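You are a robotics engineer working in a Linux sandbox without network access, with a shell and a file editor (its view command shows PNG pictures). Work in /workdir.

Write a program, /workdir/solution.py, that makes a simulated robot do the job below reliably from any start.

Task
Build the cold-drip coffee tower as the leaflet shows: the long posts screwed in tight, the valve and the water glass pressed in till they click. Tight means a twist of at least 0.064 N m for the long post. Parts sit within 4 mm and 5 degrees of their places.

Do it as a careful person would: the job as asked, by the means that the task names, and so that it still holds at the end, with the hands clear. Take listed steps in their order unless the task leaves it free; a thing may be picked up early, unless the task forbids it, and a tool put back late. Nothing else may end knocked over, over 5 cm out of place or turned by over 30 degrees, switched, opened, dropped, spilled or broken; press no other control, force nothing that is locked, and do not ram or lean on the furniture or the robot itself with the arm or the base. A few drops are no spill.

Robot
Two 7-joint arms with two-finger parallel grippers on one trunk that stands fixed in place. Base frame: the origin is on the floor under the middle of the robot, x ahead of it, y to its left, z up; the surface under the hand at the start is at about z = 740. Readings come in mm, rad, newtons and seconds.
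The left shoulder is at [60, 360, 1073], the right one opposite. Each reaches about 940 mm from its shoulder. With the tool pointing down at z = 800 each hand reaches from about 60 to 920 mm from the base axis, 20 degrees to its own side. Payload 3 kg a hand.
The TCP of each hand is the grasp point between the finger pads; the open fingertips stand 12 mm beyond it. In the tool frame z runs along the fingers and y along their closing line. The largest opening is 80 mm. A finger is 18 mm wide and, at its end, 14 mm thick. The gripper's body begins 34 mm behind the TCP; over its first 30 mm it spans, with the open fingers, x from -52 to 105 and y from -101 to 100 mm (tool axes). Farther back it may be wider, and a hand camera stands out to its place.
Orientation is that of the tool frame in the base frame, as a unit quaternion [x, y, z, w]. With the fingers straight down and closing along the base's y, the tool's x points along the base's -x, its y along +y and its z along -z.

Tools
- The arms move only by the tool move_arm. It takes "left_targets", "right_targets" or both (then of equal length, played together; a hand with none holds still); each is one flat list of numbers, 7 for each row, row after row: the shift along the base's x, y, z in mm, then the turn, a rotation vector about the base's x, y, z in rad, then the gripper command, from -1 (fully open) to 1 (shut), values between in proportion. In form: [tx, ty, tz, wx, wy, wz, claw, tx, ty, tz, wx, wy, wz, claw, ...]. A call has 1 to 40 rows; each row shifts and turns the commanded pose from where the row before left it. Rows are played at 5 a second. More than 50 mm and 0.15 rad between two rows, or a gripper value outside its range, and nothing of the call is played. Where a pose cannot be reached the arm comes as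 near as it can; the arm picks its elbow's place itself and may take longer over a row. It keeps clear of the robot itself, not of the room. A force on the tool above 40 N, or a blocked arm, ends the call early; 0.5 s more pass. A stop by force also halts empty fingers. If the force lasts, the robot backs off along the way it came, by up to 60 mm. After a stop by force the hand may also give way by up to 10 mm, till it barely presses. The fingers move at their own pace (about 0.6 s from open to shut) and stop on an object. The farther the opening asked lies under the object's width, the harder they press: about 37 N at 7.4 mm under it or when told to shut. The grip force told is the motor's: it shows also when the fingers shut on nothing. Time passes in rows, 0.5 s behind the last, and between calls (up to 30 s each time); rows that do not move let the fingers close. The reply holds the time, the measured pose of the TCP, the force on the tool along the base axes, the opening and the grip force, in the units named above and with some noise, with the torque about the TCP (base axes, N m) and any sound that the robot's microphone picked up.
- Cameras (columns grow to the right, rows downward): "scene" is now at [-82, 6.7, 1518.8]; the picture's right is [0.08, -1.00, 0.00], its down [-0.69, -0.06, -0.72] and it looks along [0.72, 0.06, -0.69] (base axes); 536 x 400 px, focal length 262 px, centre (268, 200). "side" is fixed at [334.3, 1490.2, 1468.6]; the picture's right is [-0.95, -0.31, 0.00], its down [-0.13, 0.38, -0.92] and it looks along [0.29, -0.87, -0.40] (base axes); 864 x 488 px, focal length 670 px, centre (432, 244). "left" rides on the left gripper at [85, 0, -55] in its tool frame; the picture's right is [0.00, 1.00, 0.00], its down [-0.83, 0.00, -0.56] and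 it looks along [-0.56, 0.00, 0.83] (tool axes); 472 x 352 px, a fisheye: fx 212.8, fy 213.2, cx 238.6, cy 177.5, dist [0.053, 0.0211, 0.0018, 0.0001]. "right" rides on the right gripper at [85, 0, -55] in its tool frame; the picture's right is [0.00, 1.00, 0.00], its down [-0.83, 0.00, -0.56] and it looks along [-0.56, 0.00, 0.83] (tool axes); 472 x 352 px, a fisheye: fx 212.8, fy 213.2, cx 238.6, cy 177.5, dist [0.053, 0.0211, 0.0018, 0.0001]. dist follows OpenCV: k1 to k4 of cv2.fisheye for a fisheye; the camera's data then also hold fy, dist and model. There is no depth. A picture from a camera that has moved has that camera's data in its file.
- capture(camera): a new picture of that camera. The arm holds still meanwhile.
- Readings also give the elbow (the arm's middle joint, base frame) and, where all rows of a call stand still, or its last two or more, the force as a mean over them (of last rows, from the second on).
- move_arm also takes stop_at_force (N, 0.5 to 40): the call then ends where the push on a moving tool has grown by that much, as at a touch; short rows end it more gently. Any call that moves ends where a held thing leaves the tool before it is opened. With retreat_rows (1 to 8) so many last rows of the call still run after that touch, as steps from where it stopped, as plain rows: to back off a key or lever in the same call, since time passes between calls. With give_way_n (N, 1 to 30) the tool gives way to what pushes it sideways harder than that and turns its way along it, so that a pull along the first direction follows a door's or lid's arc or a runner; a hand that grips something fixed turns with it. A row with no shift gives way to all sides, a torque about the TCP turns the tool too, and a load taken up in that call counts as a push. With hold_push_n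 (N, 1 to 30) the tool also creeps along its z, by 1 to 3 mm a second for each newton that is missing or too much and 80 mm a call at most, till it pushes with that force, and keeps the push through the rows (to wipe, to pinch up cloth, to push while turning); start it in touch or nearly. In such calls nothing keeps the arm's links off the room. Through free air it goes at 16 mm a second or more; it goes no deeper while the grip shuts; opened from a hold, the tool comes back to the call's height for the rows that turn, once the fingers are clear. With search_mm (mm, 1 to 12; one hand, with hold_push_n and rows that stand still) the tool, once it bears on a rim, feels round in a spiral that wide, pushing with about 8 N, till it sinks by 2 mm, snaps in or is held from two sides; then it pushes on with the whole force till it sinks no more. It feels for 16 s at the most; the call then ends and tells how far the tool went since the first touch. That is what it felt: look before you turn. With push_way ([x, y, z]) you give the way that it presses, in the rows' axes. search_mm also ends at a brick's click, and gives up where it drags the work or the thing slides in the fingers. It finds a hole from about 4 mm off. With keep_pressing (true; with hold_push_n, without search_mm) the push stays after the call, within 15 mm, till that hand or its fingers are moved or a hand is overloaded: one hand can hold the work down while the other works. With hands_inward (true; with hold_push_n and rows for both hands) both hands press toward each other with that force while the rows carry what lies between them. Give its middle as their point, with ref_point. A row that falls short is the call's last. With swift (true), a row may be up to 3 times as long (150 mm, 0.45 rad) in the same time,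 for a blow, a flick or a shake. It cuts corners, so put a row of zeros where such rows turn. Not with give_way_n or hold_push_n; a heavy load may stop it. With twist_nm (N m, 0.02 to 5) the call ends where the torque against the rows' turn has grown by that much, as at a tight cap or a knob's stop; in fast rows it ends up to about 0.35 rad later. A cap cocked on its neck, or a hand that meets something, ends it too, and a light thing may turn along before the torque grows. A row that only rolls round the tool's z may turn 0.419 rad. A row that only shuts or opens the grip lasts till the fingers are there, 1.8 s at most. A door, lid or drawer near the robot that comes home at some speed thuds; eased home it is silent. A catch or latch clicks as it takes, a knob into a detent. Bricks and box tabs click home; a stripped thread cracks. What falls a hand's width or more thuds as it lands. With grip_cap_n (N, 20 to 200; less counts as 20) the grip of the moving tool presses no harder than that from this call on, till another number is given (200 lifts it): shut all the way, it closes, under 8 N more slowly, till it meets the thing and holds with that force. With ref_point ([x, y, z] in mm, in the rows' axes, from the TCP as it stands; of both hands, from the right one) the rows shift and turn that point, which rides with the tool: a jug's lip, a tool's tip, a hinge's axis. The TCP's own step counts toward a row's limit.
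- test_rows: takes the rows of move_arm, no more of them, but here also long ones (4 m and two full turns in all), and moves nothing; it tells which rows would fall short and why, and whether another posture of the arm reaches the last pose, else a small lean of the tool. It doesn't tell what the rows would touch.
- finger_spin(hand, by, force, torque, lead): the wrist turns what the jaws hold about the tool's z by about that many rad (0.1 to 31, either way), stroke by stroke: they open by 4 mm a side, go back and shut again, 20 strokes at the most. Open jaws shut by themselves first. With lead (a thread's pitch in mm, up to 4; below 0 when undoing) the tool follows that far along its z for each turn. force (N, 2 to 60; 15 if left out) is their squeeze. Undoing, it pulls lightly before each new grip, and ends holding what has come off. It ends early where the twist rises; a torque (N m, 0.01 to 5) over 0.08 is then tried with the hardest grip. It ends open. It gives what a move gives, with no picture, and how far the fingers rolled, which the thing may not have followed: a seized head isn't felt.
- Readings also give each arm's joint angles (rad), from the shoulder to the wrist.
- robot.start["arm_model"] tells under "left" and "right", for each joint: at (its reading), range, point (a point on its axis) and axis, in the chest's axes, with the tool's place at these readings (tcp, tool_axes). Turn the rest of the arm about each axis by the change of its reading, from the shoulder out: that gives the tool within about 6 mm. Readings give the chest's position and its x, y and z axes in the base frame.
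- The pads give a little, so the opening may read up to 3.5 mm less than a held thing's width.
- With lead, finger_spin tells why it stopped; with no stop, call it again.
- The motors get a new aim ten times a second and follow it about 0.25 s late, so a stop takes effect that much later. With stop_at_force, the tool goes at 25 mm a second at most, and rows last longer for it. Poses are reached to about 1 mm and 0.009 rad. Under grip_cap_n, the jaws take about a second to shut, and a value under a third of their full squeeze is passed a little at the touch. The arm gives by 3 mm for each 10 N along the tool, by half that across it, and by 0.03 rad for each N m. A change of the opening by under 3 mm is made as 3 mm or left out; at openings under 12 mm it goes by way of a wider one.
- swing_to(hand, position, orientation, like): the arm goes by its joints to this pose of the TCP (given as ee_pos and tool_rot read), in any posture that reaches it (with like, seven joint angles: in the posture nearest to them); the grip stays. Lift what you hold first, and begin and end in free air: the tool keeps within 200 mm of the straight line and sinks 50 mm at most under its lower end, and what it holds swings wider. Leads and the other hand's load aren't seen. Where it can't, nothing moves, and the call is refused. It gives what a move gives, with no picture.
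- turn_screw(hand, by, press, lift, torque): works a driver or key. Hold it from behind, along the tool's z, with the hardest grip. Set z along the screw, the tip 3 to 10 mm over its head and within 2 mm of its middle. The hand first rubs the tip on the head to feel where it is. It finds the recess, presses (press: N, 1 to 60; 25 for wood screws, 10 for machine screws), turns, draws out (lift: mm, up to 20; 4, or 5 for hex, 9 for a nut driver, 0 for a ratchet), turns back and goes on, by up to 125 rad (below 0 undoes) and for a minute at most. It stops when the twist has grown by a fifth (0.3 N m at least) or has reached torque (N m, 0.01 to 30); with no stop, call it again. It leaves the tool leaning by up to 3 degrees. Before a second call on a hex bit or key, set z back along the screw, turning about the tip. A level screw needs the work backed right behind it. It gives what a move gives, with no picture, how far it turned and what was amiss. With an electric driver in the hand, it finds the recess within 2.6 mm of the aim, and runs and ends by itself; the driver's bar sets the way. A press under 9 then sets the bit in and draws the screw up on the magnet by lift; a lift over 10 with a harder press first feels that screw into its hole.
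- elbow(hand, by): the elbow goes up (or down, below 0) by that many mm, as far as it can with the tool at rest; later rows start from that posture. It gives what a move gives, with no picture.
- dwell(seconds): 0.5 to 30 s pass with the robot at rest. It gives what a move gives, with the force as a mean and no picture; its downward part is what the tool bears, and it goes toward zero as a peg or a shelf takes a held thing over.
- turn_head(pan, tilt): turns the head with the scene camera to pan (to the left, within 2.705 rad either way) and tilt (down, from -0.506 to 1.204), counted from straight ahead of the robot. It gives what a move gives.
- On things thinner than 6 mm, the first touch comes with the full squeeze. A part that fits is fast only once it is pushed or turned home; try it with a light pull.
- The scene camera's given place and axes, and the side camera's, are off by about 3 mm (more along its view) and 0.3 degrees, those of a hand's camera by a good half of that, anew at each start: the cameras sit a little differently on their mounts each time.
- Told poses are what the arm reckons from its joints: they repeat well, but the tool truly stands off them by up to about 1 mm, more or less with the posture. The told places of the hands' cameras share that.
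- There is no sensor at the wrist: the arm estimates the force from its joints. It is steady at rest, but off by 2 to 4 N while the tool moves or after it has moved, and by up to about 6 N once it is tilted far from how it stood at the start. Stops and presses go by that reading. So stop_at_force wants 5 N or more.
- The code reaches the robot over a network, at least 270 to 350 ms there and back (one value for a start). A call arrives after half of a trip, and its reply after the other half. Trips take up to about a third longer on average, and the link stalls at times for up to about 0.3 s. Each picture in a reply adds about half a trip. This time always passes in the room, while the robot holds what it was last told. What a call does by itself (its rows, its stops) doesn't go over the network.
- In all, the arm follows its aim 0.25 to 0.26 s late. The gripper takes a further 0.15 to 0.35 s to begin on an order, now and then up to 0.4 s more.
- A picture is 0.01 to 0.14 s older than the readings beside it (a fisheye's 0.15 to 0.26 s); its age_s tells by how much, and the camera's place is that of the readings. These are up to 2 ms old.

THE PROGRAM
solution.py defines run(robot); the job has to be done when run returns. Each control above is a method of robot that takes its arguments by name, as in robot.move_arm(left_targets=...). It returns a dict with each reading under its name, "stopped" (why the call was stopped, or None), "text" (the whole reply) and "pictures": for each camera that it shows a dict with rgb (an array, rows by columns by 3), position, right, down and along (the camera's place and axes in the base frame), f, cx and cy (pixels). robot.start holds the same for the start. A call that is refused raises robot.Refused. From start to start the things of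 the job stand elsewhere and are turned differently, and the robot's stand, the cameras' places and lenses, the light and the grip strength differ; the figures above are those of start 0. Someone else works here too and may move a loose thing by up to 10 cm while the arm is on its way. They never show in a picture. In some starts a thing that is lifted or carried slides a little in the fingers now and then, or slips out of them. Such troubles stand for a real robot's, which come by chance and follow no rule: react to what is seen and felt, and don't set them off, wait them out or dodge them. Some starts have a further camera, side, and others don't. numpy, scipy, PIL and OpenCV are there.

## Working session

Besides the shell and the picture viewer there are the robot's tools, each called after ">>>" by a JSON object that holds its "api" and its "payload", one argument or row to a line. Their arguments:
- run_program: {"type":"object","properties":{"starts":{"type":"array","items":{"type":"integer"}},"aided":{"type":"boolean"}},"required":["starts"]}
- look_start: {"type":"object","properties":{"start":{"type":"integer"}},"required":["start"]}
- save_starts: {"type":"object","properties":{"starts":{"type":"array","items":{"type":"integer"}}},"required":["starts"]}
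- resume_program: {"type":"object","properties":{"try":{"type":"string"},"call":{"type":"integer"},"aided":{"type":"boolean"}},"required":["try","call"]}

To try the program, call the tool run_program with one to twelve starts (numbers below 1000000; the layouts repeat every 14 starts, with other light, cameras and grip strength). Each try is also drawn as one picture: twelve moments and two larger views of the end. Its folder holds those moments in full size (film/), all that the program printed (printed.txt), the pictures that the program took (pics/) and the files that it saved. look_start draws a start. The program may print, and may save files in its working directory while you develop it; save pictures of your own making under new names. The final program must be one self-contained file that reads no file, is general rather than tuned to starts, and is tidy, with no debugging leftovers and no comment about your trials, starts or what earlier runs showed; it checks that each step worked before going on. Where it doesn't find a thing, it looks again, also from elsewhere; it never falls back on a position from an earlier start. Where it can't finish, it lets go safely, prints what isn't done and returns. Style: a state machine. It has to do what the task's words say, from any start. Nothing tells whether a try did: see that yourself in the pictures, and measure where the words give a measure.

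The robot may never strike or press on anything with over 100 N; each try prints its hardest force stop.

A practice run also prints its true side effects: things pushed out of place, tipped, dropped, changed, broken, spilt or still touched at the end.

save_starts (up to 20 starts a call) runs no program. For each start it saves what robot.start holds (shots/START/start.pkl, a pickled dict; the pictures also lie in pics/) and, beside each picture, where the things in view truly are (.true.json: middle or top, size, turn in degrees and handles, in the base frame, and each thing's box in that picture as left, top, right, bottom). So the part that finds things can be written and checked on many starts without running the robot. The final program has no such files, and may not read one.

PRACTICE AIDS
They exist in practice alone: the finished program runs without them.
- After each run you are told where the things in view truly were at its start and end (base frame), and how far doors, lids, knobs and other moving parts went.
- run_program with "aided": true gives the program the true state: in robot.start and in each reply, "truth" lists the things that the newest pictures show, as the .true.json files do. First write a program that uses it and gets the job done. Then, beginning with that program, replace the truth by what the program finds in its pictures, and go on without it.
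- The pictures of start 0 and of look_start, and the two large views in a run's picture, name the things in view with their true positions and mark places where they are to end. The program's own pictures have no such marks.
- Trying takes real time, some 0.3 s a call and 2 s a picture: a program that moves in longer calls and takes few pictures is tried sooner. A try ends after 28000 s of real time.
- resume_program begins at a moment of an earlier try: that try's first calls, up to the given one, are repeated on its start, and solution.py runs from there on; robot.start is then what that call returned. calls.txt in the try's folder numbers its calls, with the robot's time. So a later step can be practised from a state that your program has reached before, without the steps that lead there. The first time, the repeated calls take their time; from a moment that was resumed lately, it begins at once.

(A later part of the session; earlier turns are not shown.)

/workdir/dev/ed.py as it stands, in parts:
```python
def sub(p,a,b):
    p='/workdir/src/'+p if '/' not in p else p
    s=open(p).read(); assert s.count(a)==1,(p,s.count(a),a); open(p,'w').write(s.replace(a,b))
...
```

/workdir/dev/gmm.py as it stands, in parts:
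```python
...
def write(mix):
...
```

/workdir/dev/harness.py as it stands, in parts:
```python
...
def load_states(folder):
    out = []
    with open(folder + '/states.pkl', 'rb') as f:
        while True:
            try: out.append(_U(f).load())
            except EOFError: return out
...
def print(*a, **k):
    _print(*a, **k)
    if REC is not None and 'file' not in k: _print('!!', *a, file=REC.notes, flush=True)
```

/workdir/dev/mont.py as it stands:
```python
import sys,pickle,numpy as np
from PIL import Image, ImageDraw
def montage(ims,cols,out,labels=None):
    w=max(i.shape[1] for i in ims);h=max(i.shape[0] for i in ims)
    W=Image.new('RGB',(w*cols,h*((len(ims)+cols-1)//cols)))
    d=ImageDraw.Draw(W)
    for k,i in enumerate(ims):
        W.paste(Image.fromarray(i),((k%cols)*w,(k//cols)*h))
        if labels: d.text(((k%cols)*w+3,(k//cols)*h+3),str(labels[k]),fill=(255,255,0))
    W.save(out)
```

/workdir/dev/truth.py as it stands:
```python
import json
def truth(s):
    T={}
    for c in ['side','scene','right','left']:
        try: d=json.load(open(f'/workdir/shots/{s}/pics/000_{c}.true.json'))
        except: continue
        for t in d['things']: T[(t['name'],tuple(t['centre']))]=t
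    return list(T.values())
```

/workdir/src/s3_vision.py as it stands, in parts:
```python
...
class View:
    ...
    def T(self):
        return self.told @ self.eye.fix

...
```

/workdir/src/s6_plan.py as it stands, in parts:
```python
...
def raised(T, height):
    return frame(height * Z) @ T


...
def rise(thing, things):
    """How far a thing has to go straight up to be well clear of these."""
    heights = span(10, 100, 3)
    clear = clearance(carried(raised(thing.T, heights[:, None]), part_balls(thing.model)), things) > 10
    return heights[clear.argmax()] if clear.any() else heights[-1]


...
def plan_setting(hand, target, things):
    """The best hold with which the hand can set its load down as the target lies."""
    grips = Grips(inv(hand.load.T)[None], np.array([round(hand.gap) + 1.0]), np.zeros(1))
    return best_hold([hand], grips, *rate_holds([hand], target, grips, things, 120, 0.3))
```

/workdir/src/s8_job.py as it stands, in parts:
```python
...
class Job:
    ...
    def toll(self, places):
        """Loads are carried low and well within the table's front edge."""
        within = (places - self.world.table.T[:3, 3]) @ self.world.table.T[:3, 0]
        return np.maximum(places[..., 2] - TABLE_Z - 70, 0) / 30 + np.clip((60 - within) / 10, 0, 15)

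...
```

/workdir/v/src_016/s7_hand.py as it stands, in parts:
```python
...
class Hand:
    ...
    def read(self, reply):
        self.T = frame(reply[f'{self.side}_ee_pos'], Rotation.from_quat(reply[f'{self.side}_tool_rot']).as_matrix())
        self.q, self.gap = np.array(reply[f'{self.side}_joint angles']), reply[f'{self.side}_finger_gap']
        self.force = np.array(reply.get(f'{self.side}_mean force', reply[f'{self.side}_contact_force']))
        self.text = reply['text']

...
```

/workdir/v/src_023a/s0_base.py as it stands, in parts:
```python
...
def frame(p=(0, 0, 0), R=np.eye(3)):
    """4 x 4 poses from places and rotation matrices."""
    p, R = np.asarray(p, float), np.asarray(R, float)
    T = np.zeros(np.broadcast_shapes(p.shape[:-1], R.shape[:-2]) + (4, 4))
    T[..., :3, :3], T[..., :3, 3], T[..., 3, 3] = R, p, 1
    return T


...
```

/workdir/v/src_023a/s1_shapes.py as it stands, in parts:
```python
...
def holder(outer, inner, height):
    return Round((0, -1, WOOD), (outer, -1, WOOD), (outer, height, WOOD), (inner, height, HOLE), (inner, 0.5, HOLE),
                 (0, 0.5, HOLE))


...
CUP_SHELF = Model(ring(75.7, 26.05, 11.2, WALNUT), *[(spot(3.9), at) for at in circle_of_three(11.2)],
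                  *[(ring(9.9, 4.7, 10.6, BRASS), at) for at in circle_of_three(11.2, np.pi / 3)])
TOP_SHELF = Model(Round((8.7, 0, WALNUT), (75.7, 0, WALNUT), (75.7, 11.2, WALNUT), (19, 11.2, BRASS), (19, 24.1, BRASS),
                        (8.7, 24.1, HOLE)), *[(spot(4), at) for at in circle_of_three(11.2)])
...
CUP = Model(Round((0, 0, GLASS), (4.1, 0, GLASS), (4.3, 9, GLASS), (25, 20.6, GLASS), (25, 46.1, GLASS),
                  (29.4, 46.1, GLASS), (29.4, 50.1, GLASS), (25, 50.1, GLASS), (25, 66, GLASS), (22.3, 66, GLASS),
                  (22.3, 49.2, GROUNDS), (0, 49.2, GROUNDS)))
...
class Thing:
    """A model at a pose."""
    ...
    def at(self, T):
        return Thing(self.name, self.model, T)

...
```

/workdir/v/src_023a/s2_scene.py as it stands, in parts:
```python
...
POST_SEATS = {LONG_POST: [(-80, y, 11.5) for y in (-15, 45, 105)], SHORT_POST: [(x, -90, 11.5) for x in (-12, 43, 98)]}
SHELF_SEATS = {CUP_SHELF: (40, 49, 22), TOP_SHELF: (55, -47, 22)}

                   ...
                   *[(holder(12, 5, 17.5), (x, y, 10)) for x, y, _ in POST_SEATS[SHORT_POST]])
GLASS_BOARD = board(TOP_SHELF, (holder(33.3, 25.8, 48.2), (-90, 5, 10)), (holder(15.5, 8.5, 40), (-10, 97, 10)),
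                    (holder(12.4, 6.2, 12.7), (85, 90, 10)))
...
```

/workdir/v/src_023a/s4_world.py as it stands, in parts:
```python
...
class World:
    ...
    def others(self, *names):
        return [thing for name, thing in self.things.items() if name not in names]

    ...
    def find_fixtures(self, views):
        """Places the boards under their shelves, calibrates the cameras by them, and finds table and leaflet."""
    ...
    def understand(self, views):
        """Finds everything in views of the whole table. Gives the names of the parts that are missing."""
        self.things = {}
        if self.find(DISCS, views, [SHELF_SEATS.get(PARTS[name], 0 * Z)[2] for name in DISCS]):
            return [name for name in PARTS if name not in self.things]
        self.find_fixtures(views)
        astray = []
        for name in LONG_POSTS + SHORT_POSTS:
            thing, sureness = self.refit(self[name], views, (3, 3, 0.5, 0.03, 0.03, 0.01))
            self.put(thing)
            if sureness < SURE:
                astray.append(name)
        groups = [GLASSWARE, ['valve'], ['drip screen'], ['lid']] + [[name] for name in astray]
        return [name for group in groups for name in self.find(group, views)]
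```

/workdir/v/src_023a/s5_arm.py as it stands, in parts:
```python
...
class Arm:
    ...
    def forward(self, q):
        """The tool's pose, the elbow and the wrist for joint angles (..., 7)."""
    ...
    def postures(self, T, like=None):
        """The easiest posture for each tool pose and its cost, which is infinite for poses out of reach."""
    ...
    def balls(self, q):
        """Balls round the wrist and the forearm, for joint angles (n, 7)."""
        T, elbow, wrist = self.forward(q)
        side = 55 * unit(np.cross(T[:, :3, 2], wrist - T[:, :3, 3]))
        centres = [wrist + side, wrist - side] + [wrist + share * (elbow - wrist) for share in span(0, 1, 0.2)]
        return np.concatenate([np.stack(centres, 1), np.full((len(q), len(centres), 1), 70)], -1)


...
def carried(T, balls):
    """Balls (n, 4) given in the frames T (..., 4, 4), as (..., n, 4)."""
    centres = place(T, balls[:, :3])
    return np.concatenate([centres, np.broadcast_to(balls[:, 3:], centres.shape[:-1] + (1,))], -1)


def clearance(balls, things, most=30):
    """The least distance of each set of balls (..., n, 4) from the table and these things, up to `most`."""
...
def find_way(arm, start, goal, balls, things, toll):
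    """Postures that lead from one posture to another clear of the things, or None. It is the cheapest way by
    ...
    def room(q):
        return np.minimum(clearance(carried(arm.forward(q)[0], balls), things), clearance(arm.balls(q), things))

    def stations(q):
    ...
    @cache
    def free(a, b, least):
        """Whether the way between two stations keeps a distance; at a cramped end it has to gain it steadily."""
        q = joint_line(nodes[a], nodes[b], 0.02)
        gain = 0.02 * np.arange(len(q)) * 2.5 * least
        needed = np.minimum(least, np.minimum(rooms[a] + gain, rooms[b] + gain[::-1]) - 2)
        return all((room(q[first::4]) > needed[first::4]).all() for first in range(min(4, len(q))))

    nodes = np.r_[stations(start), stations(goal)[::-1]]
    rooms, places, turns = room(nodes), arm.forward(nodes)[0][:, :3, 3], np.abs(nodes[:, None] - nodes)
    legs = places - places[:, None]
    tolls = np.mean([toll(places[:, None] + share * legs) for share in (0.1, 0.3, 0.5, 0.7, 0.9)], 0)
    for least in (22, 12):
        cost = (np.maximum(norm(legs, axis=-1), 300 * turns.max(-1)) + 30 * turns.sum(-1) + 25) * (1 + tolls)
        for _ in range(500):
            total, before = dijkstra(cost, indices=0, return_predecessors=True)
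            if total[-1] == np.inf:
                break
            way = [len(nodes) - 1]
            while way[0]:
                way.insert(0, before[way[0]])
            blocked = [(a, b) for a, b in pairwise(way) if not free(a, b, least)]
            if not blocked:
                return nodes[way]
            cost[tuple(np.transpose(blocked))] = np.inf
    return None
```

```bash
cd /workdir; ./py - <<'EOF'
from ed import *
sub('s2_scene.py', "SHELF_SEATS = {CUP_SHELF: (40, 49, 22), TOP_SHELF: (55, -47, 22)}", "SHELF_SEATS, CUP_SEAT = {CUP_SHELF: (40, 49, 22), TOP_SHELF: (55, -47, 22)}, (-90, 5, 13)")
sub('s2_scene.py', "(holder(33.3, 25.8, 48.2), (-90, 5, 10))", "(holder(33.3, 25.8, 48.2), (*CUP_SEAT[:2], 10))")
sub('s4_world.py', """        self.find_fixtures(views)
        astray = []
""", """        self.find_fixtures(views)
        self.doubted['grounds cup'], astray = Thing('grounds cup', CUP, self['glass board'].T @ frame(CUP_SEAT)), []
""")
EOF
cd dev; ./par.sh t3.py "4" "10" | cut -c1-220; cd ..; ./mk.sh
```

```text
4 55s [] 0.58/0.00 0.58/0.47 0.55/0.48 0.70/0.51 0.73/0.56 0.68/0.51 0.58/0.00 0.68/0.00 0.66/0.00
 
10 67s [] 0.50/0.00 0.50/0.45 0.55/0.42 0.63/0.51 0.64/0.48 0.74/0.42 0.56/0.00 0.66/0.00 0.75/0.00
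 
2207 solution.py
```

>>> {"api": "run_program", "payload": {
  "starts": [31,33,36,37,39,41,34,38],
  "aided": true
}}

```text
start 31: the program ran to its end; ended at 1133 s after 497 calls; force stops 0; side effects: none; picture: runs/023_start31/film.png
truly, at the start (base frame, mm): tower base middle [735.0, 122.0, 749.0], turned -102.0 degrees; cup shelf middle [812.0, 469.0, 773.0], turned -93.0 degrees; top shelf middle [802.0, -226.0, 774.0], turned -92.0 degrees; short post middle [754.0, 333.0, 795.0], turned -93.0 degrees; short post middle [809.0, 330.0, 795.0], turned -93.0 degrees; short post middle [863.0, 328.0, 795.0], turned -93.0 degrees; coffee flask middle [599.0, -23.0, 782.0], turned 166.0 degrees; grounds cup middle [620.0, -234.0, 783.0], turned 85.0 degrees; drip screen middle [661.0, -365.0, 757.0], turned 74.0 degrees; walnut lid middle [889.0, 264.0, 760.0], turned -26.0 degrees; long post middle [694.0, 530.0, 819.0], turned -93.0 degrees; long post middle [692.0, 470.0, 819.0], turned -93.0 degrees; long post middle [689.0, 411.0, 819.0], turned -93.0 degrees; drip valve middle [577.0, 120.0, 752.0], turned -148.0 degrees; water glass middle [810.0, -47.0, 779.0], turned -75.0 degrees; glassware board middle [748.0, -177.0, 769.0], turned -92.0 degrees
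truly, at the end (base frame, mm): tower base middle [738.0, 126.0, 749.0], turned -106.0 degrees; cup shelf middle [737.0, 125.0, 881.0], turned -106.0 degrees; top shelf middle [738.0, 125.0, 962.0], turned -105.0 degrees; short post middle [678.0, 142.0, 919.0], turned -103.0 degrees; short post middle [753.0, 65.0, 919.0], turned -103.0 degrees; short post middle [782.0, 169.0, 919.0], turned -120.0 degrees; coffee flask middle [738.0, 126.0, 787.0], turned 163.0 degrees; grounds cup middle [738.0, 126.0, 867.0], turned -38.0 degrees; drip screen middle [738.0, 127.0, 901.0], turned 110.0 degrees; walnut lid middle [738.0, 126.0, 1066.0], turned -54.0 degrees; long post middle [797.0, 109.0, 815.0], turned -121.0 degrees; long post middle [693.0, 82.0, 815.0], turned -121.0 degrees; long post middle [722.0, 186.0, 815.0], turned -111.0 degrees; drip valve middle [738.0, 125.0, 962.0], turned -180.0 degrees; water glass middle [738.0, 125.0, 1019.0], turned -93.0 degrees; post board middle [770.0, 422.0, 754.0], turned -93.0 degrees
The tower is built.

start 33: the program ran to its end; ended at 1084 s after 475 calls; force stops 0; side effects: none; picture: runs/023_start33/film.png
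truly, at the start (base frame, mm): tower base middle [706.0, 3.0, 749.0], turned -67.0 degrees; cup shelf middle [800.0, 376.0, 773.0], turned -89.0 degrees; top shelf middle [805.0, -372.0, 774.0], turned -110.0 degrees; short post middle [750.0, 237.0, 795.0], turned -89.0 degrees; short post middle [805.0, 238.0, 795.0], turned -89.0 degrees; short post middle [860.0, 239.0, 795.0], turned -89.0 degrees; coffee flask middle [697.0, -160.0, 786.0], turned -97.0 degrees; grounds cup middle [687.0, -273.0, 785.0], turned -110.0 degrees; drip screen middle [643.0, -333.0, 767.0], turned -74.0 degrees; walnut lid middle [602.0, 164.0, 754.0], turned -115.0 degrees; long post middle [679.0, 431.0, 819.0], turned -89.0 degrees; long post middle [680.0, 371.0, 819.0], turned -89.0 degrees; long post middle [681.0, 311.0, 819.0], turned -89.0 degrees; drip valve middle [828.0, -235.0, 762.0], turned 56.0 degrees; water glass middle [897.0, -151.0, 771.0], turned -32.0 degrees; glassware board middle [770.0, -308.0, 769.0], turned -110.0 degrees
truly, at the end (base frame, mm): tower base middle [706.0, 5.0, 749.0], turned -71.0 degrees; cup shelf middle [706.0, 6.0, 881.0], turned -71.0 degrees; top shelf middle [707.0, 7.0, 962.0], turned -71.0 degrees; short post middle [717.0, 67.0, 919.0], turned -99.0 degrees; short post middle [647.0, -14.0, 919.0], turned -131.0 degrees; short post middle [753.0, -34.0, 919.0], turned -119.0 degrees; coffee flask middle [706.0, 5.0, 787.0], turned -91.0 degrees; grounds cup middle [705.0, 7.0, 867.0], turned -104.0 degrees; drip screen middle [705.0, 8.0, 901.0], turned -45.0 degrees; walnut lid middle [707.0, 7.0, 1066.0], turned -163.0 degrees; long post middle [694.0, -56.0, 815.0], turned -172.0 degrees; long post middle [659.0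, 45.0, 815.0], turned -97.0 degrees; long post middle [764.0, 26.0, 815.0], turned -70.0 degrees; drip valve middle [707.0, 7.0, 962.0], turned -152.0 degrees; water glass middle [707.0, 7.0, 1019.0], turned -78.0 degrees
drip screen: it is not in its seat
The tower is built.

start 36: the program ran to its end; ended at 1183 s after 514 calls; force stops 0; side effects: none; picture: runs/023_start36/film.png
truly, at the start (base frame, mm): tower base middle [737.0, -3.0, 749.0], turned -90.0 degrees; cup shelf middle [803.0, 386.0, 773.0], turned -90.0 degrees; top shelf middle [806.0, -372.0, 774.0], turned -102.0 degrees; short post middle [751.0, 247.0, 795.0], turned -90.0 degrees; short post middle [806.0, 247.0, 795.0], turned -90.0 degrees; short post middle [861.0, 247.0, 795.0], turned -90.0 degrees; coffee flask middle [672.0, -202.0, 786.0], turned -34.0 degrees; grounds cup middle [676.0, -290.0, 785.0], turned -102.0 degrees; drip screen middle [615.0, -343.0, 767.0], turned -99.0 degrees; walnut lid middle [630.0, 232.0, 764.0], turned -141.0 degrees; long post middle [683.0, 442.0, 819.0], turned -90.0 degrees; long post middle [683.0, 382.0, 819.0], turned -90.0 degrees; long post middle [683.0, 322.0, 819.0], turned -90.0 degrees; drip valve middle [616.0, -106.0, 752.0], turned 36.0 degrees; water glass middle [915.0, -232.0, 779.0], turned -163.0 degrees; post board middle [763.0, 337.0, 754.0], turned -90.0 degrees
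truly, at the end (base frame, mm): tower base middle [705.0, -22.0, 749.0], turned -95.0 degrees; cup shelf middle [706.0, -22.0, 881.0], turned 145.0 degrees; top shelf middle [706.0, -22.0, 962.0], turned -95.0 degrees; short post middle [644.0, -17.0, 919.0], turned -100.0 degrees; short post middle [733.0, -78.0, 919.0], turned -116.0 degrees; short post middle [741.0, 29.0, 919.0], turned -128.0 degrees; coffee flask middle [706.0, -22.0, 787.0], turned -11.0 degrees; grounds cup middle [706.0, -22.0, 867.0], turned -96.0 degrees; drip screen middle [707.0, -23.0, 901.0], turned -87.0 degrees; walnut lid middle [706.0, -22.0, 1066.0], turned -76.0 degrees; long post middle [767.0, -28.0, 815.0], turned -159.0 degrees; long post middle [670.0, -73.0, 815.0], turned -115.0 degrees; long post middle [679.0, 34.0, 815.0], turned -111.0 degrees; drip valve middle [706.0, -22.0, 962.0], turned 171.0 degrees; water glass middle [706.0, -22.0, 1019.0], turned -90.0 degrees
water glass: it lies otherwise than it did
water glass: the right hand finds no way
The tower is built.

start 37: the program ran to its end; ended at 1109 s after 437 calls; force stops 0; side effects: none; picture: runs/023_start37/film.png
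truly, at the start (base frame, mm): tower base middle [746.0, 101.0, 749.0], turned -72.0 degrees; cup shelf middle [797.0, 415.0, 773.0], turned -92.0 degrees; top shelf middle [832.0, -278.0, 774.0], turned -82.0 degrees; short post middle [741.0, 278.0, 795.0], turned -92.0 degrees; short post middle [796.0, 277.0, 795.0], turned -92.0 degrees; short post middle [851.0, 275.0, 795.0], turned -92.0 degrees; coffee flask middle [660.0, -149.0, 786.0], turned -91.0 degrees; grounds cup middle [577.0, -289.0, 766.0], turned 82.0 degrees; drip screen middle [637.0, -376.0, 763.0], turned -22.0 degrees; walnut lid middle [591.0, 211.0, 754.0], turned 118.0 degrees; long post middle [679.0, 476.0, 819.0], turned -92.0 degrees; long post middle [677.0, 416.0, 819.0], turned -92.0 degrees; long post middle [675.0, 356.0, 819.0], turned -92.0 degrees; drip valve middle [561.0, -35.0, 752.0], turned -166.0 degrees; water glass middle [873.0, -113.0, 779.0], turned 11.0 degrees; glassware board middle [771.0, -239.0, 769.0], turned -82.0 degrees
truly, at the end (base frame, mm): tower base middle [742.0, 106.0, 749.0], turned -74.0 degrees; cup shelf middle [741.0, 106.0, 881.0], turned -74.0 degrees; top shelf middle [740.0, 106.0, 962.0], turned -74.0 degrees; short post middle [756.0, 166.0, 919.0], turned -91.0 degrees; short post middle [681.0, 89.0, 919.0], turned -117.0 degrees; short post middle [785.0, 63.0, 919.0], turned -121.0 degrees; coffee flask middle [741.0, 106.0, 787.0], turned -74.0 degrees; grounds cup middle [740.0, 105.0, 867.0], turned 97.0 degrees; drip screen middle [739.0, 105.0, 901.0], turned 144.0 degrees; walnut lid middle [591.0, 211.0, 754.0], turned 118.0 degrees; long post middle [727.0, 46.0, 815.0], turned -150.0 degrees; long post middle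 [697.0, 149.0, 815.0], turned -125.0 degrees; long post middle [802.0, 123.0, 815.0], turned -59.0 degrees; drip valve middle [558.0, -35.0, 752.0], turned -180.0 degrees; water glass middle [880.0, -110.0, 779.0], turned 26.0 degrees
valve: the left hand finds no way
valve: the left hand finds no way
valve: the left hand finds no way
valve: the left hand finds no way
valve: the left hand finds no way
valve: the left hand finds no way
valve: the left hand finds no way
valve: the left hand finds no way
valve: the left hand finds no way
valve: the left hand finds no way
valve: the left hand finds no way
valve: the left hand finds no way
valve: the left hand finds no way
Not done: valve, water glass, lid

start 39: the program ran to its end; ended at 1412 s after 594 calls; force stops 0; side effects: none; picture: runs/023_start39/film.png
truly, at the start (base frame, mm): tower base middle [734.0, -13.0, 749.0], turned -74.0 degrees; cup shelf middle [805.0, 375.0, 773.0], turned -88.0 degrees; top shelf middle [820.0, -343.0, 774.0], turned -76.0 degrees; short post middle [757.0, 235.0, 795.0], turned -88.0 degrees; short post middle [812.0, 237.0, 795.0], turned -88.0 degrees; short post middle [867.0, 238.0, 795.0], turned -88.0 degrees; coffee flask middle [591.0, -180.0, 779.0], turned -112.0 degrees; grounds cup middle [676.0, -410.0, 783.0], turned -87.0 degrees; drip screen middle [680.0, -492.0, 757.0], turned 166.0 degrees; walnut lid middle [720.0, 166.0, 759.0], turned 101.0 degrees; long post middle [683.0, 428.0, 819.0], turned -88.0 degrees; long post middle [685.0, 368.0, 819.0], turned -88.0 degrees; long post middle [687.0, 308.0, 819.0], turned -88.0 degrees; drip valve middle [707.0, -120.0, 751.0], turned -57.0 degrees; water glass middle [862.0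, -202.0, 778.0], turned -36.0 degrees; glassware board middle [755.0, -311.0, 769.0], turned -76.0 degrees
truly, at the end (base frame, mm): tower base middle [709.0, 6.0, 749.0], turned -72.0 degrees; cup shelf middle [709.0, 8.0, 881.0], turned -72.0 degrees; top shelf middle [709.0, 7.0, 962.0], turned -72.0 degrees; short post middle [723.0, 68.0, 919.0], turned -104.0 degrees; short post middle [650.0, -12.0, 919.0], turned -107.0 degrees; short post middle [755.0, -35.0, 919.0], turned -106.0 degrees; coffee flask middle [709.0, 6.0, 787.0], turned -156.0 degrees; grounds cup middle [710.0, 7.0, 867.0], turned -83.0 degrees; drip screen middle [710.0, 8.0, 901.0], turned -131.0 degrees; walnut lid middle [710.0, 5.0, 1066.0], turned 105.0 degrees; long post middle [696.0, -54.0, 815.0], turned -78.0 degrees; long post middle [663.0, 48.0, 815.0], turned -120.0 degrees; long post middle [768.0, 25.0, 815.0], turned -82.0 degrees; drip valve middle [710.0, 6.0, 962.0], turned -115.0 degrees; water glass middle [710.0, 6.0, 1019.0], turned -23.0 degrees
water glass: the right hand met something
water glass: the right hand met something
water glass: the right hand met something
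water glass: the right hand met something
water glass: the right hand met something
water glass: the right hand met something
water glass: the right hand met something
water glass: the right hand finds no way
The tower is built.

start 41: the program ran to its end; ended at 936 s after 420 calls; force stops 0; side effects: none; picture: runs/023_start41/film.png
truly, at the start (base frame, mm): tower base middle [778.0, 92.0, 749.0], turned -110.0 degrees; cup shelf middle [810.0, 426.0, 773.0], turned -92.0 degrees; top shelf middle [815.0, -276.0, 774.0], turned -92.0 degrees; short post middle [752.0, 290.0, 795.0], turned -92.0 degrees; short post middle [807.0, 288.0, 795.0], turned -92.0 degrees; short post middle [862.0, 286.0, 795.0], turned -92.0 degrees; coffee flask middle [632.0, -131.0, 786.0], turned -68.0 degrees; grounds cup middle [676.0, -314.0, 783.0], turned -100.0 degrees; drip screen middle [720.0, -401.0, 757.0], turned 74.0 degrees; walnut lid middle [635.0, 297.0, 764.0], turned -180.0 degrees; long post middle [692.0, 488.0, 819.0], turned -92.0 degrees; long post middle [690.0, 428.0, 819.0], turned -92.0 degrees; long post middle [687.0, 368.0, 819.0], turned -92.0 degrees; drip valve middle [698.0, -71.0, 751.0], turned -78.0 degrees; water glass middle [852.0, -9.0, 769.0], turned -87.0 degrees; post board middle [768.0, 380.0, 754.0], turned -92.0 degrees
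truly, at the end (base frame, mm): tower base middle [739.0, 109.0, 749.0], turned -114.0 degrees; cup shelf middle [740.0, 108.0, 881.0], turned -114.0 degrees; top shelf middle [815.0, -276.0, 774.0], turned -92.0 degrees; short post middle [752.0, 290.0, 795.0], turned -92.0 degrees; short post middle [807.0, 288.0, 795.0], turned -92.0 degrees; short post middle [862.0, 286.0, 795.0], turned -92.0 degrees; coffee flask middle [739.0, 108.0, 787.0], turned -47.0 degrees; grounds cup middle [740.0, 109.0, 867.0], turned -66.0 degrees; drip screen middle [727.0, -197.0, 763.0], turned -74.0 degrees; walnut lid middle [635.0, 297.0, 764.0], turned -180.0 degrees; long post middle [796.0, 83.0, 815.0], turned -92.0 degrees; long post middle [689.0, 72.0, 815.0], turned -128.0 degrees; long post middle [733.0, 170.0, 815.0], turned -97.0 degrees; drip valve middle [698.0, -71.0, 751.0], turned -78.0 degrees; water glass middle [852.0, -9.0, 769.0], turned -87.0 degrees
drip screen: it has slipped out
drip screen: it is nowhere to be seen
drip screen: it is nowhere to be seen
drip screen: it is nowhere to be seen
Not done: drip screen, short post 1, short post 2, short post 3, top shelf, valve, water glass, lid

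start 34: the program ran to its end; ended at 1172 s after 508 calls; force stops 0; side effects: none; picture: runs/023_start34/film.png
truly, at the start (base frame, mm): tower base middle [739.0, 76.0, 749.0], turned -83.0 degrees; cup shelf middle [794.0, 425.0, 773.0], turned -91.0 degrees; top shelf middle [810.0, -261.0, 774.0], turned -82.0 degrees; short post middle [740.0, 287.0, 795.0], turned -91.0 degrees; short post middle [795.0, 286.0, 795.0], turned -91.0 degrees; short post middle [850.0, 286.0, 795.0], turned -91.0 degrees; coffee flask middle [582.0, 2.0, 776.0], turned -103.0 degrees; grounds cup middle [659.0, -230.0, 785.0], turned -82.0 degrees; drip screen middle [686.0, -294.0, 767.0], turned -159.0 degrees; walnut lid middle [624.0, 223.0, 760.0], turned -40.0 degrees; long post middle [675.0, 483.0, 819.0], turned -91.0 degrees; long post middle [674.0, 423.0, 819.0], turned -91.0 degrees; long post middle [673.0, 363.0, 819.0], turned -91.0 degrees; drip valve middle [623.0, -81.0, 754.0], turned 173.0 degrees; water glass middle [780.0, -134.0, 779.0], turned 25.0 degrees; post board middle [753.0, 377.0, 754.0], turned -91.0 degrees
truly, at the end (base frame, mm): tower base middle [729.0, 78.0, 749.0], turned -82.0 degrees; cup shelf middle [729.0, 79.0, 881.0], turned -82.0 degrees; top shelf middle [731.0, 79.0, 962.0], turned -82.0 degrees; short post middle [753.0, 137.0, 919.0], turned -94.0 degrees; short post middle [668.0, 70.0, 919.0], turned -125.0 degrees; short post middle [768.0, 30.0, 919.0], turned -127.0 degrees; coffee flask middle [729.0, 78.0, 787.0], turned -80.0 degrees; grounds cup middle [730.0, 79.0, 867.0], turned -63.0 degrees; drip screen middle [731.0, 81.0, 901.0], turned 152.0 degrees; walnut lid middle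 [730.0, 79.0, 1066.0], turned -10.0 degrees; long post middle [706.0, 20.0, 815.0], turned -128.0 degrees; long post middle [691.0, 127.0, 815.0], turned -114.0 degrees; long post middle [791.0, 86.0, 815.0], turned -154.0 degrees; drip valve middle [731.0, 79.0, 962.0], turned -60.0 degrees; water glass middle [731.0, 79.0, 1019.0], turned -159.0 degrees
valve: the left hand finds no way
valve: the left hand finds no way
valve: it has slipped out
The tower is built.

start 38: the program ran to its end; ended at 1157 s after 499 calls; force stops 0; side effects: none; picture: runs/023_start38/film.png
truly, at the start (base frame, mm): tower base middle [690.0, 67.0, 749.0], turned -97.0 degrees; cup shelf middle [759.0, 438.0, 773.0], turned -88.0 degrees; top shelf middle [822.0, -308.0, 774.0], turned -93.0 degrees; short post middle [712.0, 298.0, 795.0], turned -88.0 degrees; short post middle [767.0, 300.0, 795.0], turned -88.0 degrees; short post middle [822.0, 302.0, 795.0], turned -88.0 degrees; coffee flask middle [903.0, -154.0, 786.0], turned -131.0 degrees; grounds cup middle [571.0, -225.0, 766.0], turned 92.0 degrees; drip screen middle [603.0, -379.0, 762.0], turned -140.0 degrees; walnut lid middle [592.0, 202.0, 754.0], turned -92.0 degrees; long post middle [637.0, 491.0, 819.0], turned -88.0 degrees; long post middle [639.0, 431.0, 819.0], turned -88.0 degrees; long post middle [641.0, 371.0, 819.0], turned -88.0 degrees; drip valve middle [812.0, -174.0, 762.0], turned 30.0 degrees; water glass middle [639.0, -84.0, 769.0], turned 170.0 degrees; glassware board middle [769.0, -258.0, 769.0], turned -93.0 degrees
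truly, at the end (base frame, mm): tower base middle [690.0, 67.0, 749.0], turned -100.0 degrees; cup shelf middle [690.0, 68.0, 881.0], turned -100.0 degrees; top shelf middle [691.0, 68.0, 962.0], turned -100.0 degrees; short post middle [629.0, 78.0, 919.0], turned -120.0 degrees; short post middle [711.0, 9.0, 919.0], turned -119.0 degrees; short post middle [729.0, 115.0, 919.0], turned -88.0 degrees; coffee flask middle [689.0, 67.0, 787.0], turned -96.0 degrees; grounds cup middle [689.0, 66.0, 867.0], turned 131.0 degrees; drip screen middle [689.0, 65.0, 901.0], turned -139.0 degrees; walnut lid middle [691.0, 67.0, 1066.0], turned -102.0 degrees; long post middle [751.0, 57.0, 815.0], turned -168.0 degrees; long post middle [650.0, 20.0, 815.0], turned -160.0 degrees; long post middle [669.0, 126.0, 815.0], turned -101.0 degrees; drip valve middle [691.0, 68.0, 962.0], turned -42.0 degrees; water glass middle [691.0, 68.0, 1019.0], turned -152.0 degrees; post board middle [721.0, 388.0, 754.0], turned -88.0 degrees
top shelf: it does not go home
The tower is built.
```

```bash
cd /workdir; cp -r src v/src_023; cat sec.sh; ./sec.sh 023_start37 "== choose top shelf" 30 150; echo; ./sec.sh 023_start34 "== choose top shelf" 50 150
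```

```text
#!/bin/bash
# sec.sh RUN "from-pattern" lines [width]
awk -v p="$2" '$0 ~ p {f=1} f' /workdir/runs/$1/notes.txt | grep -v 'changed by as much' | sed 's/^ *//; s/  */ /g; s/\[ /[/g; s/ \]/]/g; s/move_arm: stopped in //; s/; the commanded.*//' | cut -c1-${4:-130} | head -$3
395 922s == choose top shelf
plan valve l c3.8 tilt17 phi-60 h56 seat
395 922s == grasp valve
follow 0.63 [-0.18 -0.18 -0.07] 1.01
follow 0.63 [-0.23 -0.12 0.24] 0.67
gap -1.00 [0.2 0.19 0.24]
405 948s == lift valve
407 950s == carry valve
setting l c3.1 tilt60 phi-60 h56
!! valve: the left hand finds no way
407 950s == recover valve
409 962s == carry valve
setting l c3.1 tilt60 phi-60 h56
!! valve: the left hand finds no way
409 962s == recover valve
411 973s == find_rest valve
411 973s == carry valve
setting l c0.2 tilt15 phi-60 h56
!! valve: the left hand finds no way
411 973s == recover valve
413 983s == find_rest valve
413 983s == carry valve
setting l c0.3 tilt15 phi-60 h56
!! valve: the left hand finds no way
413 983s == recover valve
415 994s == find_rest valve
415 994s == carry valve
setting l c0.2 tilt15 phi-60 h56
!! valve: the left hand finds no way
415 994s == recover valve

391 867s == choose top shelf
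plan valve l c7.6 tilt10 phi90 h29 [677.79 280.23 761.23]
391 867s == grasp valve
follow 0.62 [-0.21 0.43 0.62] 1.10
follow 0.64 [0.12 -0.07 -0.47] 0.16
gap -1.00 [0.51 -0.16 -0.05]
401 907s == lift valve
403 908s == carry valve
setting l c1.0 tilt15 phi90 h30
!! valve: the left hand finds no way
403 908s == recover valve
405 921s == find_rest valve
405 921s == carry valve
setting l c0.6 tilt14 phi89 h30
!! valve: the left hand finds no way
405 921s == recover valve
407 934s == find_rest valve
407 934s == carry valve
setting l c0.6 tilt14 phi89 h30
408 938s == lay valve
413 946s == search valve
found [[(0.67, 'valve', [625, -65, 752])]]
TRUTH valve [0. -0.3 -0.7] 76 base [-0.9 0.7 -0.] 0
421 959s == found valve
421 959s == choose valve
plan valve r c6.2 tilt2 phi-75 h26 [632.17 -140.02 761.23]
421 959s == grasp valve
follow 0.70 [0.26 0.42 -0.12] 0.35
follow 0.71 [-0.01 -0.42 0.59] 0.15
gap -0.80 [-0.53 -0.27 -0.1]
431 1001s == lift valve
[432] row 4 (right hand): the held thing left the tool
!! valve: it has slipped out
433 1003s == recover valve
433 1003s == choose valve
433 1003s == search valve
found [[(0.63, 'valve', [625, -67, 753])]]
TRUTH valve [-0.7 0.6 -0.6] 75 base [-0.9 0.7 -0.] 0
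441 1015s == found valve
441 1015s == choose valve
plan valve r c6.9 tilt24 phi-60 h53 seat
441 1015s == grasp valve
follow 0.63 [-0.04 0.6 0.17] 0.35
follow 0.65 [0.12 0.06 0.02] 0.28
gap -0.80 [-0.13 -0.33 0.21]
450 1038s == lift valve
452 1040s == carry valve
setting r c3.8 tilt60 phi-60 h53
453 1047s == insert valve
tower 0.65 0 [0.62 0.46 -0.35] [-0.18 0.01 0.55] 
```

```bash
cd /workdir/dev; cat > t17.py <<'EOF'
from render import *
import lab
run, call = sys.argv[1], int(sys.argv[2])
n, st, job = [s for s in load_states('/workdir/runs/' + run) if s[0] == call and s[1] == 'carry'][0]
hand, things = job.hand, job.world.others()
hold = plan_setting(hand, job.target, things); target = job.target.at(hold.part); T = raised(hold.tool, rise(target, things) + 22)
goal, cost = hand.arm.postures(T[None]); print('q', hand.q, 'goal', goal, cost, hand.T[:3, 3], T[:3, 3])
for q in (hand.q, goal[0]):
    print('hand', [(t.name, round(float(c), 1)) for t in things if (c := clearance(carried(hand.arm.forward(q)[0], hand.balls()), [t])) < 29], 'arm', [(t.name, round(float(c), 1)) for t in things if (c := clearance(hand.arm.balls(q[None]), [t])[0]) < 29])
d0 = lab.dijkstra; cnt = [0]
def dj(cost, **k):
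    cnt[0] += 1; r = d0(cost, **k)
    if cnt[0] % 100 == 1 or r[0][-1] == np.inf: print(cnt[0], len(cost), r[0][-1], 'blocked from start', np.isinf(cost[0]).sum(), 'to goal', np.isinf(cost[:, -1]).sum())
    return r
lab.dijkstra = dj
t0 = time.time(); print(lab.find_way(hand.arm, hand.q, goal[0], hand.balls(), things, job.toll), cnt, time.time() - t0)
EOF
python3 t17.py 023_start37 407; python3 t17.py 023_start34 403
```

```text
q [0.26 0.69 0.34 1.97 0.21 0.39 1.37] goal [[-0.16  0.79  0.43  1.18  0.73  1.48 -1.91]] [0.11] [573.55  -9.64 787.5 ] [ 741.53  108.85 1063.2 ]
hand [('base', 25.3), ('post board', 25.3), ('glass board', 25.3), ('leaflet', 25.3), ('water glass', 25.3), ('lid', 25.3), ('flask', 25.3), ('long post 1', 25.3), ('long post 2', 25.3), ('long post 3', 25.3), ('cup shelf', 23.4), ('grounds cup', 25.3), ('drip screen', 25.3), ('short post 1', 25.3), ('short post 2', 22.7), ('short post 3', 25.3), ('top shelf', 25.3)] arm []
hand [] arm []
1 132 5489.931305139487 blocked from start 0 to goal 0
101 132 9438.152799479445 blocked from start 32 to goal 16
201 132 10298.97552244951 blocked from start 42 to goal 21
301 132 10924.286133351628 blocked from start 44 to goal 22
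401 132 11537.81075393825 blocked from start 47 to goal 24
501 132 5489.931305139487 blocked from start 0 to goal 0
601 132 9386.727631070047 blocked from start 31 to goal 16
701 132 10243.873619330525 blocked from start 40 to goal 21
801 132 10877.88191240319 blocked from start 42 to goal 22
901 132 11491.390721126045 blocked from start 44 to goal 24
None [1000] 9.505700588226318
q [ 0.58  0.84  0.1   1.62 -0.28  0.55 -1.06] goal [[ 0.18  0.59 -0.05  2.1  -0.05  0.2  -2.95]] [0.] [622.24 -79.22 787.24] [677.61 280.67 800.67]
hand [('base', 25.9), ('post board', 25.9), ('glass board', 24.5), ('leaflet', 25.9), ('water glass', 25.9), ('lid', 25.9), ('flask', 25.9), ('long post 1', 25.9), ('long post 2', 25.9), ('long post 3', 25.9), ('cup shelf', 8.0), ('grounds cup', 25.9), ('drip screen', 25.9), ('short post 1', 25.9), ('short post 2', 25.9), ('short post 3', 25.9), ('top shelf', 25.9)] arm [('top shelf', 25.7)]
hand [('post board', 27.2)] arm []
1 117 704.7657105542514 blocked from start 0 to goal 0
101 117 1803.9319452422512 blocked from start 27 to goal 10
201 117 2530.3978978265427 blocked from start 31 to goal 13
301 117 3310.7363061113333 blocked from start 39 to goal 18
401 117 3978.5739930882037 blocked from start 47 to goal 24
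501 117 704.7657105542514 blocked from start 0 to goal 0
601 117 1795.329490904217 blocked from start 24 to goal 9
701 117 2492.9059796653905 blocked from start 28 to goal 11
801 117 3249.2128398434857 blocked from start 36 to goal 13
901 117 3847.1801158629964 blocked from start 42 to goal 19
None [1000] 10.662652254104614
```

```bash
cd /workdir; ./py - <<'EOF'
from ed import *
sub('s5_arm.py', """            cost[tuple(np.transpose(blocked))] = np.inf
""", """            for a, b in blocked:
                cost[a] *= 1.08
                cost[:, b] *= 1.08
                cost[a, b] = np.inf
""")
sub('s5_arm.py', """    stations round the two ends, where `toll` gives an extra cost for the tool's places.\"\"\"""",
"""    stations round the two ends, where `toll` gives an extra cost for the tool's places and stations get dearer
    as legs from or to them turn out blocked.\"\"\"""")
s = open('/workdir/dev/t17.py').read().replace("print(lab.find_way(hand.arm, hand.q, goal[0], hand.balls(), things, job.toll), cnt,", "way = lab.find_way(hand.arm, hand.q, goal[0], hand.balls(), things, job.toll); print(way is not None and hand.arm.forward(way)[0][:, :3, 3].round().tolist(), cnt,").replace("    print('hand'", "    if 0: print('hand'")
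open('/workdir/dev/t17.py', 'w').write(s)
EOF
cd dev; python3 t17.py 023_start37 407; python3 t17.py 023_start37 411;  python3 t17.py 023_start34 403; cd ..;  ./sec.sh 023_start36 "== choose valve" 44 150
```

```text
q [0.26 0.69 0.34 1.97 0.21 0.39 1.37] goal [[-0.16  0.79  0.43  1.18  0.73  1.48 -1.91]] [0.11] [573.55  -9.64 787.5 ] [ 741.53  108.85 1063.2 ]
1 132 5489.931305139487 blocked from start 0 to goal 0
101 132 19588.12256086979 blocked from start 11 to goal 6
[[573.0, -10.0, 787.0], [580.0, -52.0, 837.0], [630.0, -51.0, 947.0], [630.0, -51.0, 1047.0], [629.0, 150.0, 1103.0], [742.0, 109.0, 1063.0]] [114] 1.9954111576080322
q [0.25 0.65 0.35 1.99 0.21 0.42 1.38] goal [[-0.01  0.56  0.05  2.04  0.44  0.57  1.23]] [0.02] [573.47  -9.71 807.03] [650.19 315.04 804.08]
1 137 757.1448083044729 blocked from start 0 to goal 0
101 137 7600.11089831669 blocked from start 23 to goal 8
201 137 12384.01248749455 blocked from start 27 to goal 10
[[573.0, -9.0, 806.0], [531.0, -16.0, 826.0], [519.0, 175.0, 804.0], [618.0, 287.0, 824.0], [650.0, 315.0, 804.0]] [238] 2.149226188659668
q [ 0.58  0.84  0.1   1.62 -0.28  0.55 -1.06] goal [[ 0.18  0.59 -0.05  2.1  -0.05  0.2  -2.95]] [0.] [622.24 -79.22 787.24] [677.61 280.67 800.67]
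1 117 704.7657105542514 blocked from start 0 to goal 0
101 117 5318.999995774154 blocked from start 18 to goal 9
201 117 11558.043174971664 blocked from start 23 to goal 12
301 117 18491.090995019786 blocked from start 26 to goal 14
[[622.0, -79.0, 787.0], [603.0, -103.0, 837.0], [580.0, -84.0, 877.0], [527.0, -5.0, 877.0], [525.0, 187.0, 827.0], [681.0, 310.0, 821.0], [678.0, 281.0, 801.0]] [328] 4.226741790771484
431 988s == choose valve
plan water glass r c6.3 tilt25 phi90 h51 seat
431 988s == grasp water glass
follow 0.32 [-0.5 0.47 -0.23] 0.61
rival 0.69 [-7.87 -5.75 1.01] 0.89
!! water glass: it lies otherwise than it did
434 1000s == recover water glass
434 1000s == choose water glass
434 1000s == search water glass
found [[(0.79, 'water glass', [908, -236, 779])]]
TRUTH water glass [-0.3 -0.4 -1.4] 90 base [-1.6 -0.4 -0.] 0
442 1012s == found water glass
442 1012s == choose water glass
plan water glass r c5.1 tilt26 phi90 h56 seat
442 1012s == grasp water glass
follow 0.67 [-0.56 -0.18 0.31] 0.66
follow 0.68 [-0.07 -0.14 -0.28] 0.19
gap -2.10 [0.5 0.8 -0.07]
451 1036s == lift water glass
453 1037s == carry water glass
setting r c3.6 tilt90 phi90 h56
!! water glass: the right hand finds no way
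453 1037s == recover water glass
455 1060s == find_rest water glass
455 1060s == carry water glass
setting r c0.3 tilt6 phi90 h56
456 1066s == lay water glass
461 1074s == search water glass
found [[(0.78, 'water glass', [705, -384, 780])]]
TRUTH water glass [-0.2 0.3 -1.1] 90 base [-1.6 -0.4 -0.] 0
469 1084s == found water glass
469 1084s == choose water glass
plan water glass r c1.9 tilt29 phi-60 h66 seat
469 1084s == grasp water glass
follow 0.70 [0.46 -0.5 0.25] 0.18
follow 0.75 [-0.06 -0.05 -0.2] 0.08
gap -0.60 [-0.54 0.2 -0.06]
478 1102s == lift water glass
480 1104s == carry water glass
setting r c2.1 tilt60 phi-60 h67
481 1113s == insert water glass
tower 0.64 0 [0.51 -1.88 -0.27] [-0.08 -0.09 -0.57] 
tower 0.65 0 [-0.19 -0.38 -0.27] [-0.3 -0.12 0.31] 
supports [-0.28 0.43 -0.] 0.00
```

```bash
cd /workdir; ./py - <<'EOF'
from ed import *
sub('s5_arm.py', """            for a, b in blocked:
                cost[a] *= 1.08
                cost[:, b] *= 1.08
                cost[a, b] = np.inf
""", """            for a, b in blocked:
                cost[a, b] = np.inf
                for end in (a, b):
                    tight = rough_room(end) < np.minimum(least, np.minimum(rooms, rooms[end]) - 2)
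                    cost[end, tight] = cost[tight, end] = np.inf
""")
sub('s5_arm.py', """    stations round the two ends, where `toll` gives an extra cost for the tool's places and stations get dearer
    as legs from or to them turn out blocked.\"\"\"""", """    stations round the two ends, where `toll` gives an extra cost for the tool's places.\"\"\"""")
sub('s5_arm.py', """    nodes = np.r_[stations(start), stations(goal)[::-1]]
""", """    @cache
    def rough_room(a):
        \"\"\"The room at a few points of the legs from one station to all others.\"\"\"
        return np.min([room(nodes[a] + share * (nodes - nodes[a])) for share in (0.15, 0.38, 0.62, 0.85)], 0)

    nodes = np.r_[stations(start), stations(goal)[::-1]]
""")
EOF
cd dev; python3 t17.py 023_start37 407; python3 t17.py 023_start37 411;  python3 t17.py 023_start34 403; python3 t17.py 023_start36 453
```

```text
q [0.26 0.69 0.34 1.97 0.21 0.39 1.37] goal [[-0.16  0.79  0.43  1.18  0.73  1.48 -1.91]] [0.11] [573.55  -9.64 787.5 ] [ 741.53  108.85 1063.2 ]
1 132 5489.931305139487 blocked from start 0 to goal 0
[[573.0, -10.0, 787.0], [580.0, -52.0, 837.0], [630.0, -51.0, 947.0], [661.0, 112.0, 1047.0], [742.0, 109.0, 1063.0]] [20] 2.535867214202881
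q [0.25 0.65 0.35 1.99 0.21 0.42 1.38] goal [[-0.01  0.56  0.05  2.04  0.44  0.57  1.23]] [0.02] [573.47  -9.71 807.03] [650.19 315.04 804.08]
1 137 757.1448083044729 blocked from start 0 to goal 0
[[573.0, -9.0, 806.0], [531.0, -16.0, 826.0], [519.0, 175.0, 804.0], [678.0, 283.0, 824.0], [650.0, 315.0, 804.0]] [21] 3.0734307765960693
q [ 0.58  0.84  0.1   1.62 -0.28  0.55 -1.06] goal [[ 0.18  0.59 -0.05  2.1  -0.05  0.2  -2.95]] [0.] [622.24 -79.22 787.24] [677.61 280.67 800.67]
1 117 704.7657105542514 blocked from start 0 to goal 0
[[622.0, -79.0, 787.0], [527.0, -5.0, 787.0], [525.0, 187.0, 787.0], [652.0, 314.0, 851.0], [678.0, 281.0, 801.0]] [22] 3.489196300506592
q [-0.09  1.27  0.37  0.89 -0.25  0.6  -1.92] goal [[ 1.29  0.95 -0.8   1.31 -0.95  1.41 -1.16]] [0.45] [ 912.25 -251.76  811.28] [ 702.28  -15.32 1079.25]
1 131 3341.8302172360873 blocked from start 0 to goal 0
[[912.0, -252.0, 812.0], [909.0, -222.0, 832.0], [894.0, -103.0, 1072.0], [835.0, -114.0, 1119.0], [702.0, -15.0, 1079.0]] [33] 8.319939374923706
```

```bash
cd /workdir; ./py - <<'EOF'
from ed import *
sub('s8_job.py', "np.clip((60 - within) / 10, 0, 15)", "np.interp(within, [0, 20, 60], [60, 4, 0])")
EOF
./sec.sh 023_start39 "== choose valve" 75 170 | grep -v '^follow'
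```

```text
426 1036s == choose valve
plan valve r c2.6 tilt30 phi-45 h56 seat
426 1036s == grasp valve
gap -1.20 [0.76 -0.08 -0.38]
435 1060s == lift valve
437 1062s == carry valve
setting r c1.8 tilt45 phi-45 h56
438 1069s == insert valve
tower 0.77 0 [-2.2 -0.78 -0.28] [-0.29 0.29 1.1] WRONG [2.1 -0.2 0.2] tilt -0 yaw -1.5
tower 0.75 0 [0.19 -0.11 -0.27] [-0.32 0.27 -0.02] WRONG [1.9 -0.1 0.2] tilt -0 yaw -1.5
peck [0. 0.] 0.00 -> [-0.05 0.14 18.08] True
444 1082s == press valve
[445] heard: snap
press 1.49
448 1092s == accept valve
TRUTH valve [3. 0.9 -0.3] 0 base [2. -0.1 -0.] 0
448 1092s == choose valve
plan water glass r c5.6 tilt23 phi90 h45 seat
448 1092s == grasp water glass
[451] row 8 (right hand): the arm was blocked (forearm on something outside)
!! water glass: the right hand met something
451 1110s == recover water glass
452 1112s == choose water glass
plan water glass r c5.5 tilt23 phi90 h45 seat
452 1112s == grasp water glass
[457] row 4 (right hand): the arm was blocked (forearm on something outside)
!! water glass: the right hand met something
457 1123s == recover water glass
458 1125s == choose water glass
plan water glass r c5.4 tilt23 phi90 h45 seat
458 1125s == grasp water glass
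[461] row 8 (right hand): the arm was blocked (forearm on something outside)
!! water glass: the right hand met something
461 1135s == recover water glass
462 1137s == choose water glass
plan water glass r c5.3 tilt23 phi90 h45 seat
462 1137s == grasp water glass
[467] row 5 (right hand): the arm was blocked (forearm on something outside)
!! water glass: the right hand met something
467 1149s == recover water glass
468 1151s == choose water glass
plan water glass r c5.4 tilt23 phi90 h45 seat
468 1151s == grasp water glass
[473] row 5 (right hand): the arm was blocked (forearm on something outside)
!! water glass: the right hand met something
473 1164s == recover water glass
474 1166s == choose water glass
plan water glass r c5.3 tilt23 phi90 h45 seat
474 1166s == grasp water glass
[479] row 5 (right hand): the arm was blocked (forearm on something outside)
!! water glass: the right hand met something
479 1178s == recover water glass
480 1179s == choose water glass
plan water glass r c5.2 tilt23 phi90 h45 seat
480 1179s == grasp water glass
[485] row 5 (right hand): the arm was blocked (forearm on something outside)
!! water glass: the right hand met something
485 1192s == recover water glass
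486 1194s == choose water glass
plan water glass r c5.5 tilt20 phi90 h45 seat
486 1194s == grasp water glass
```

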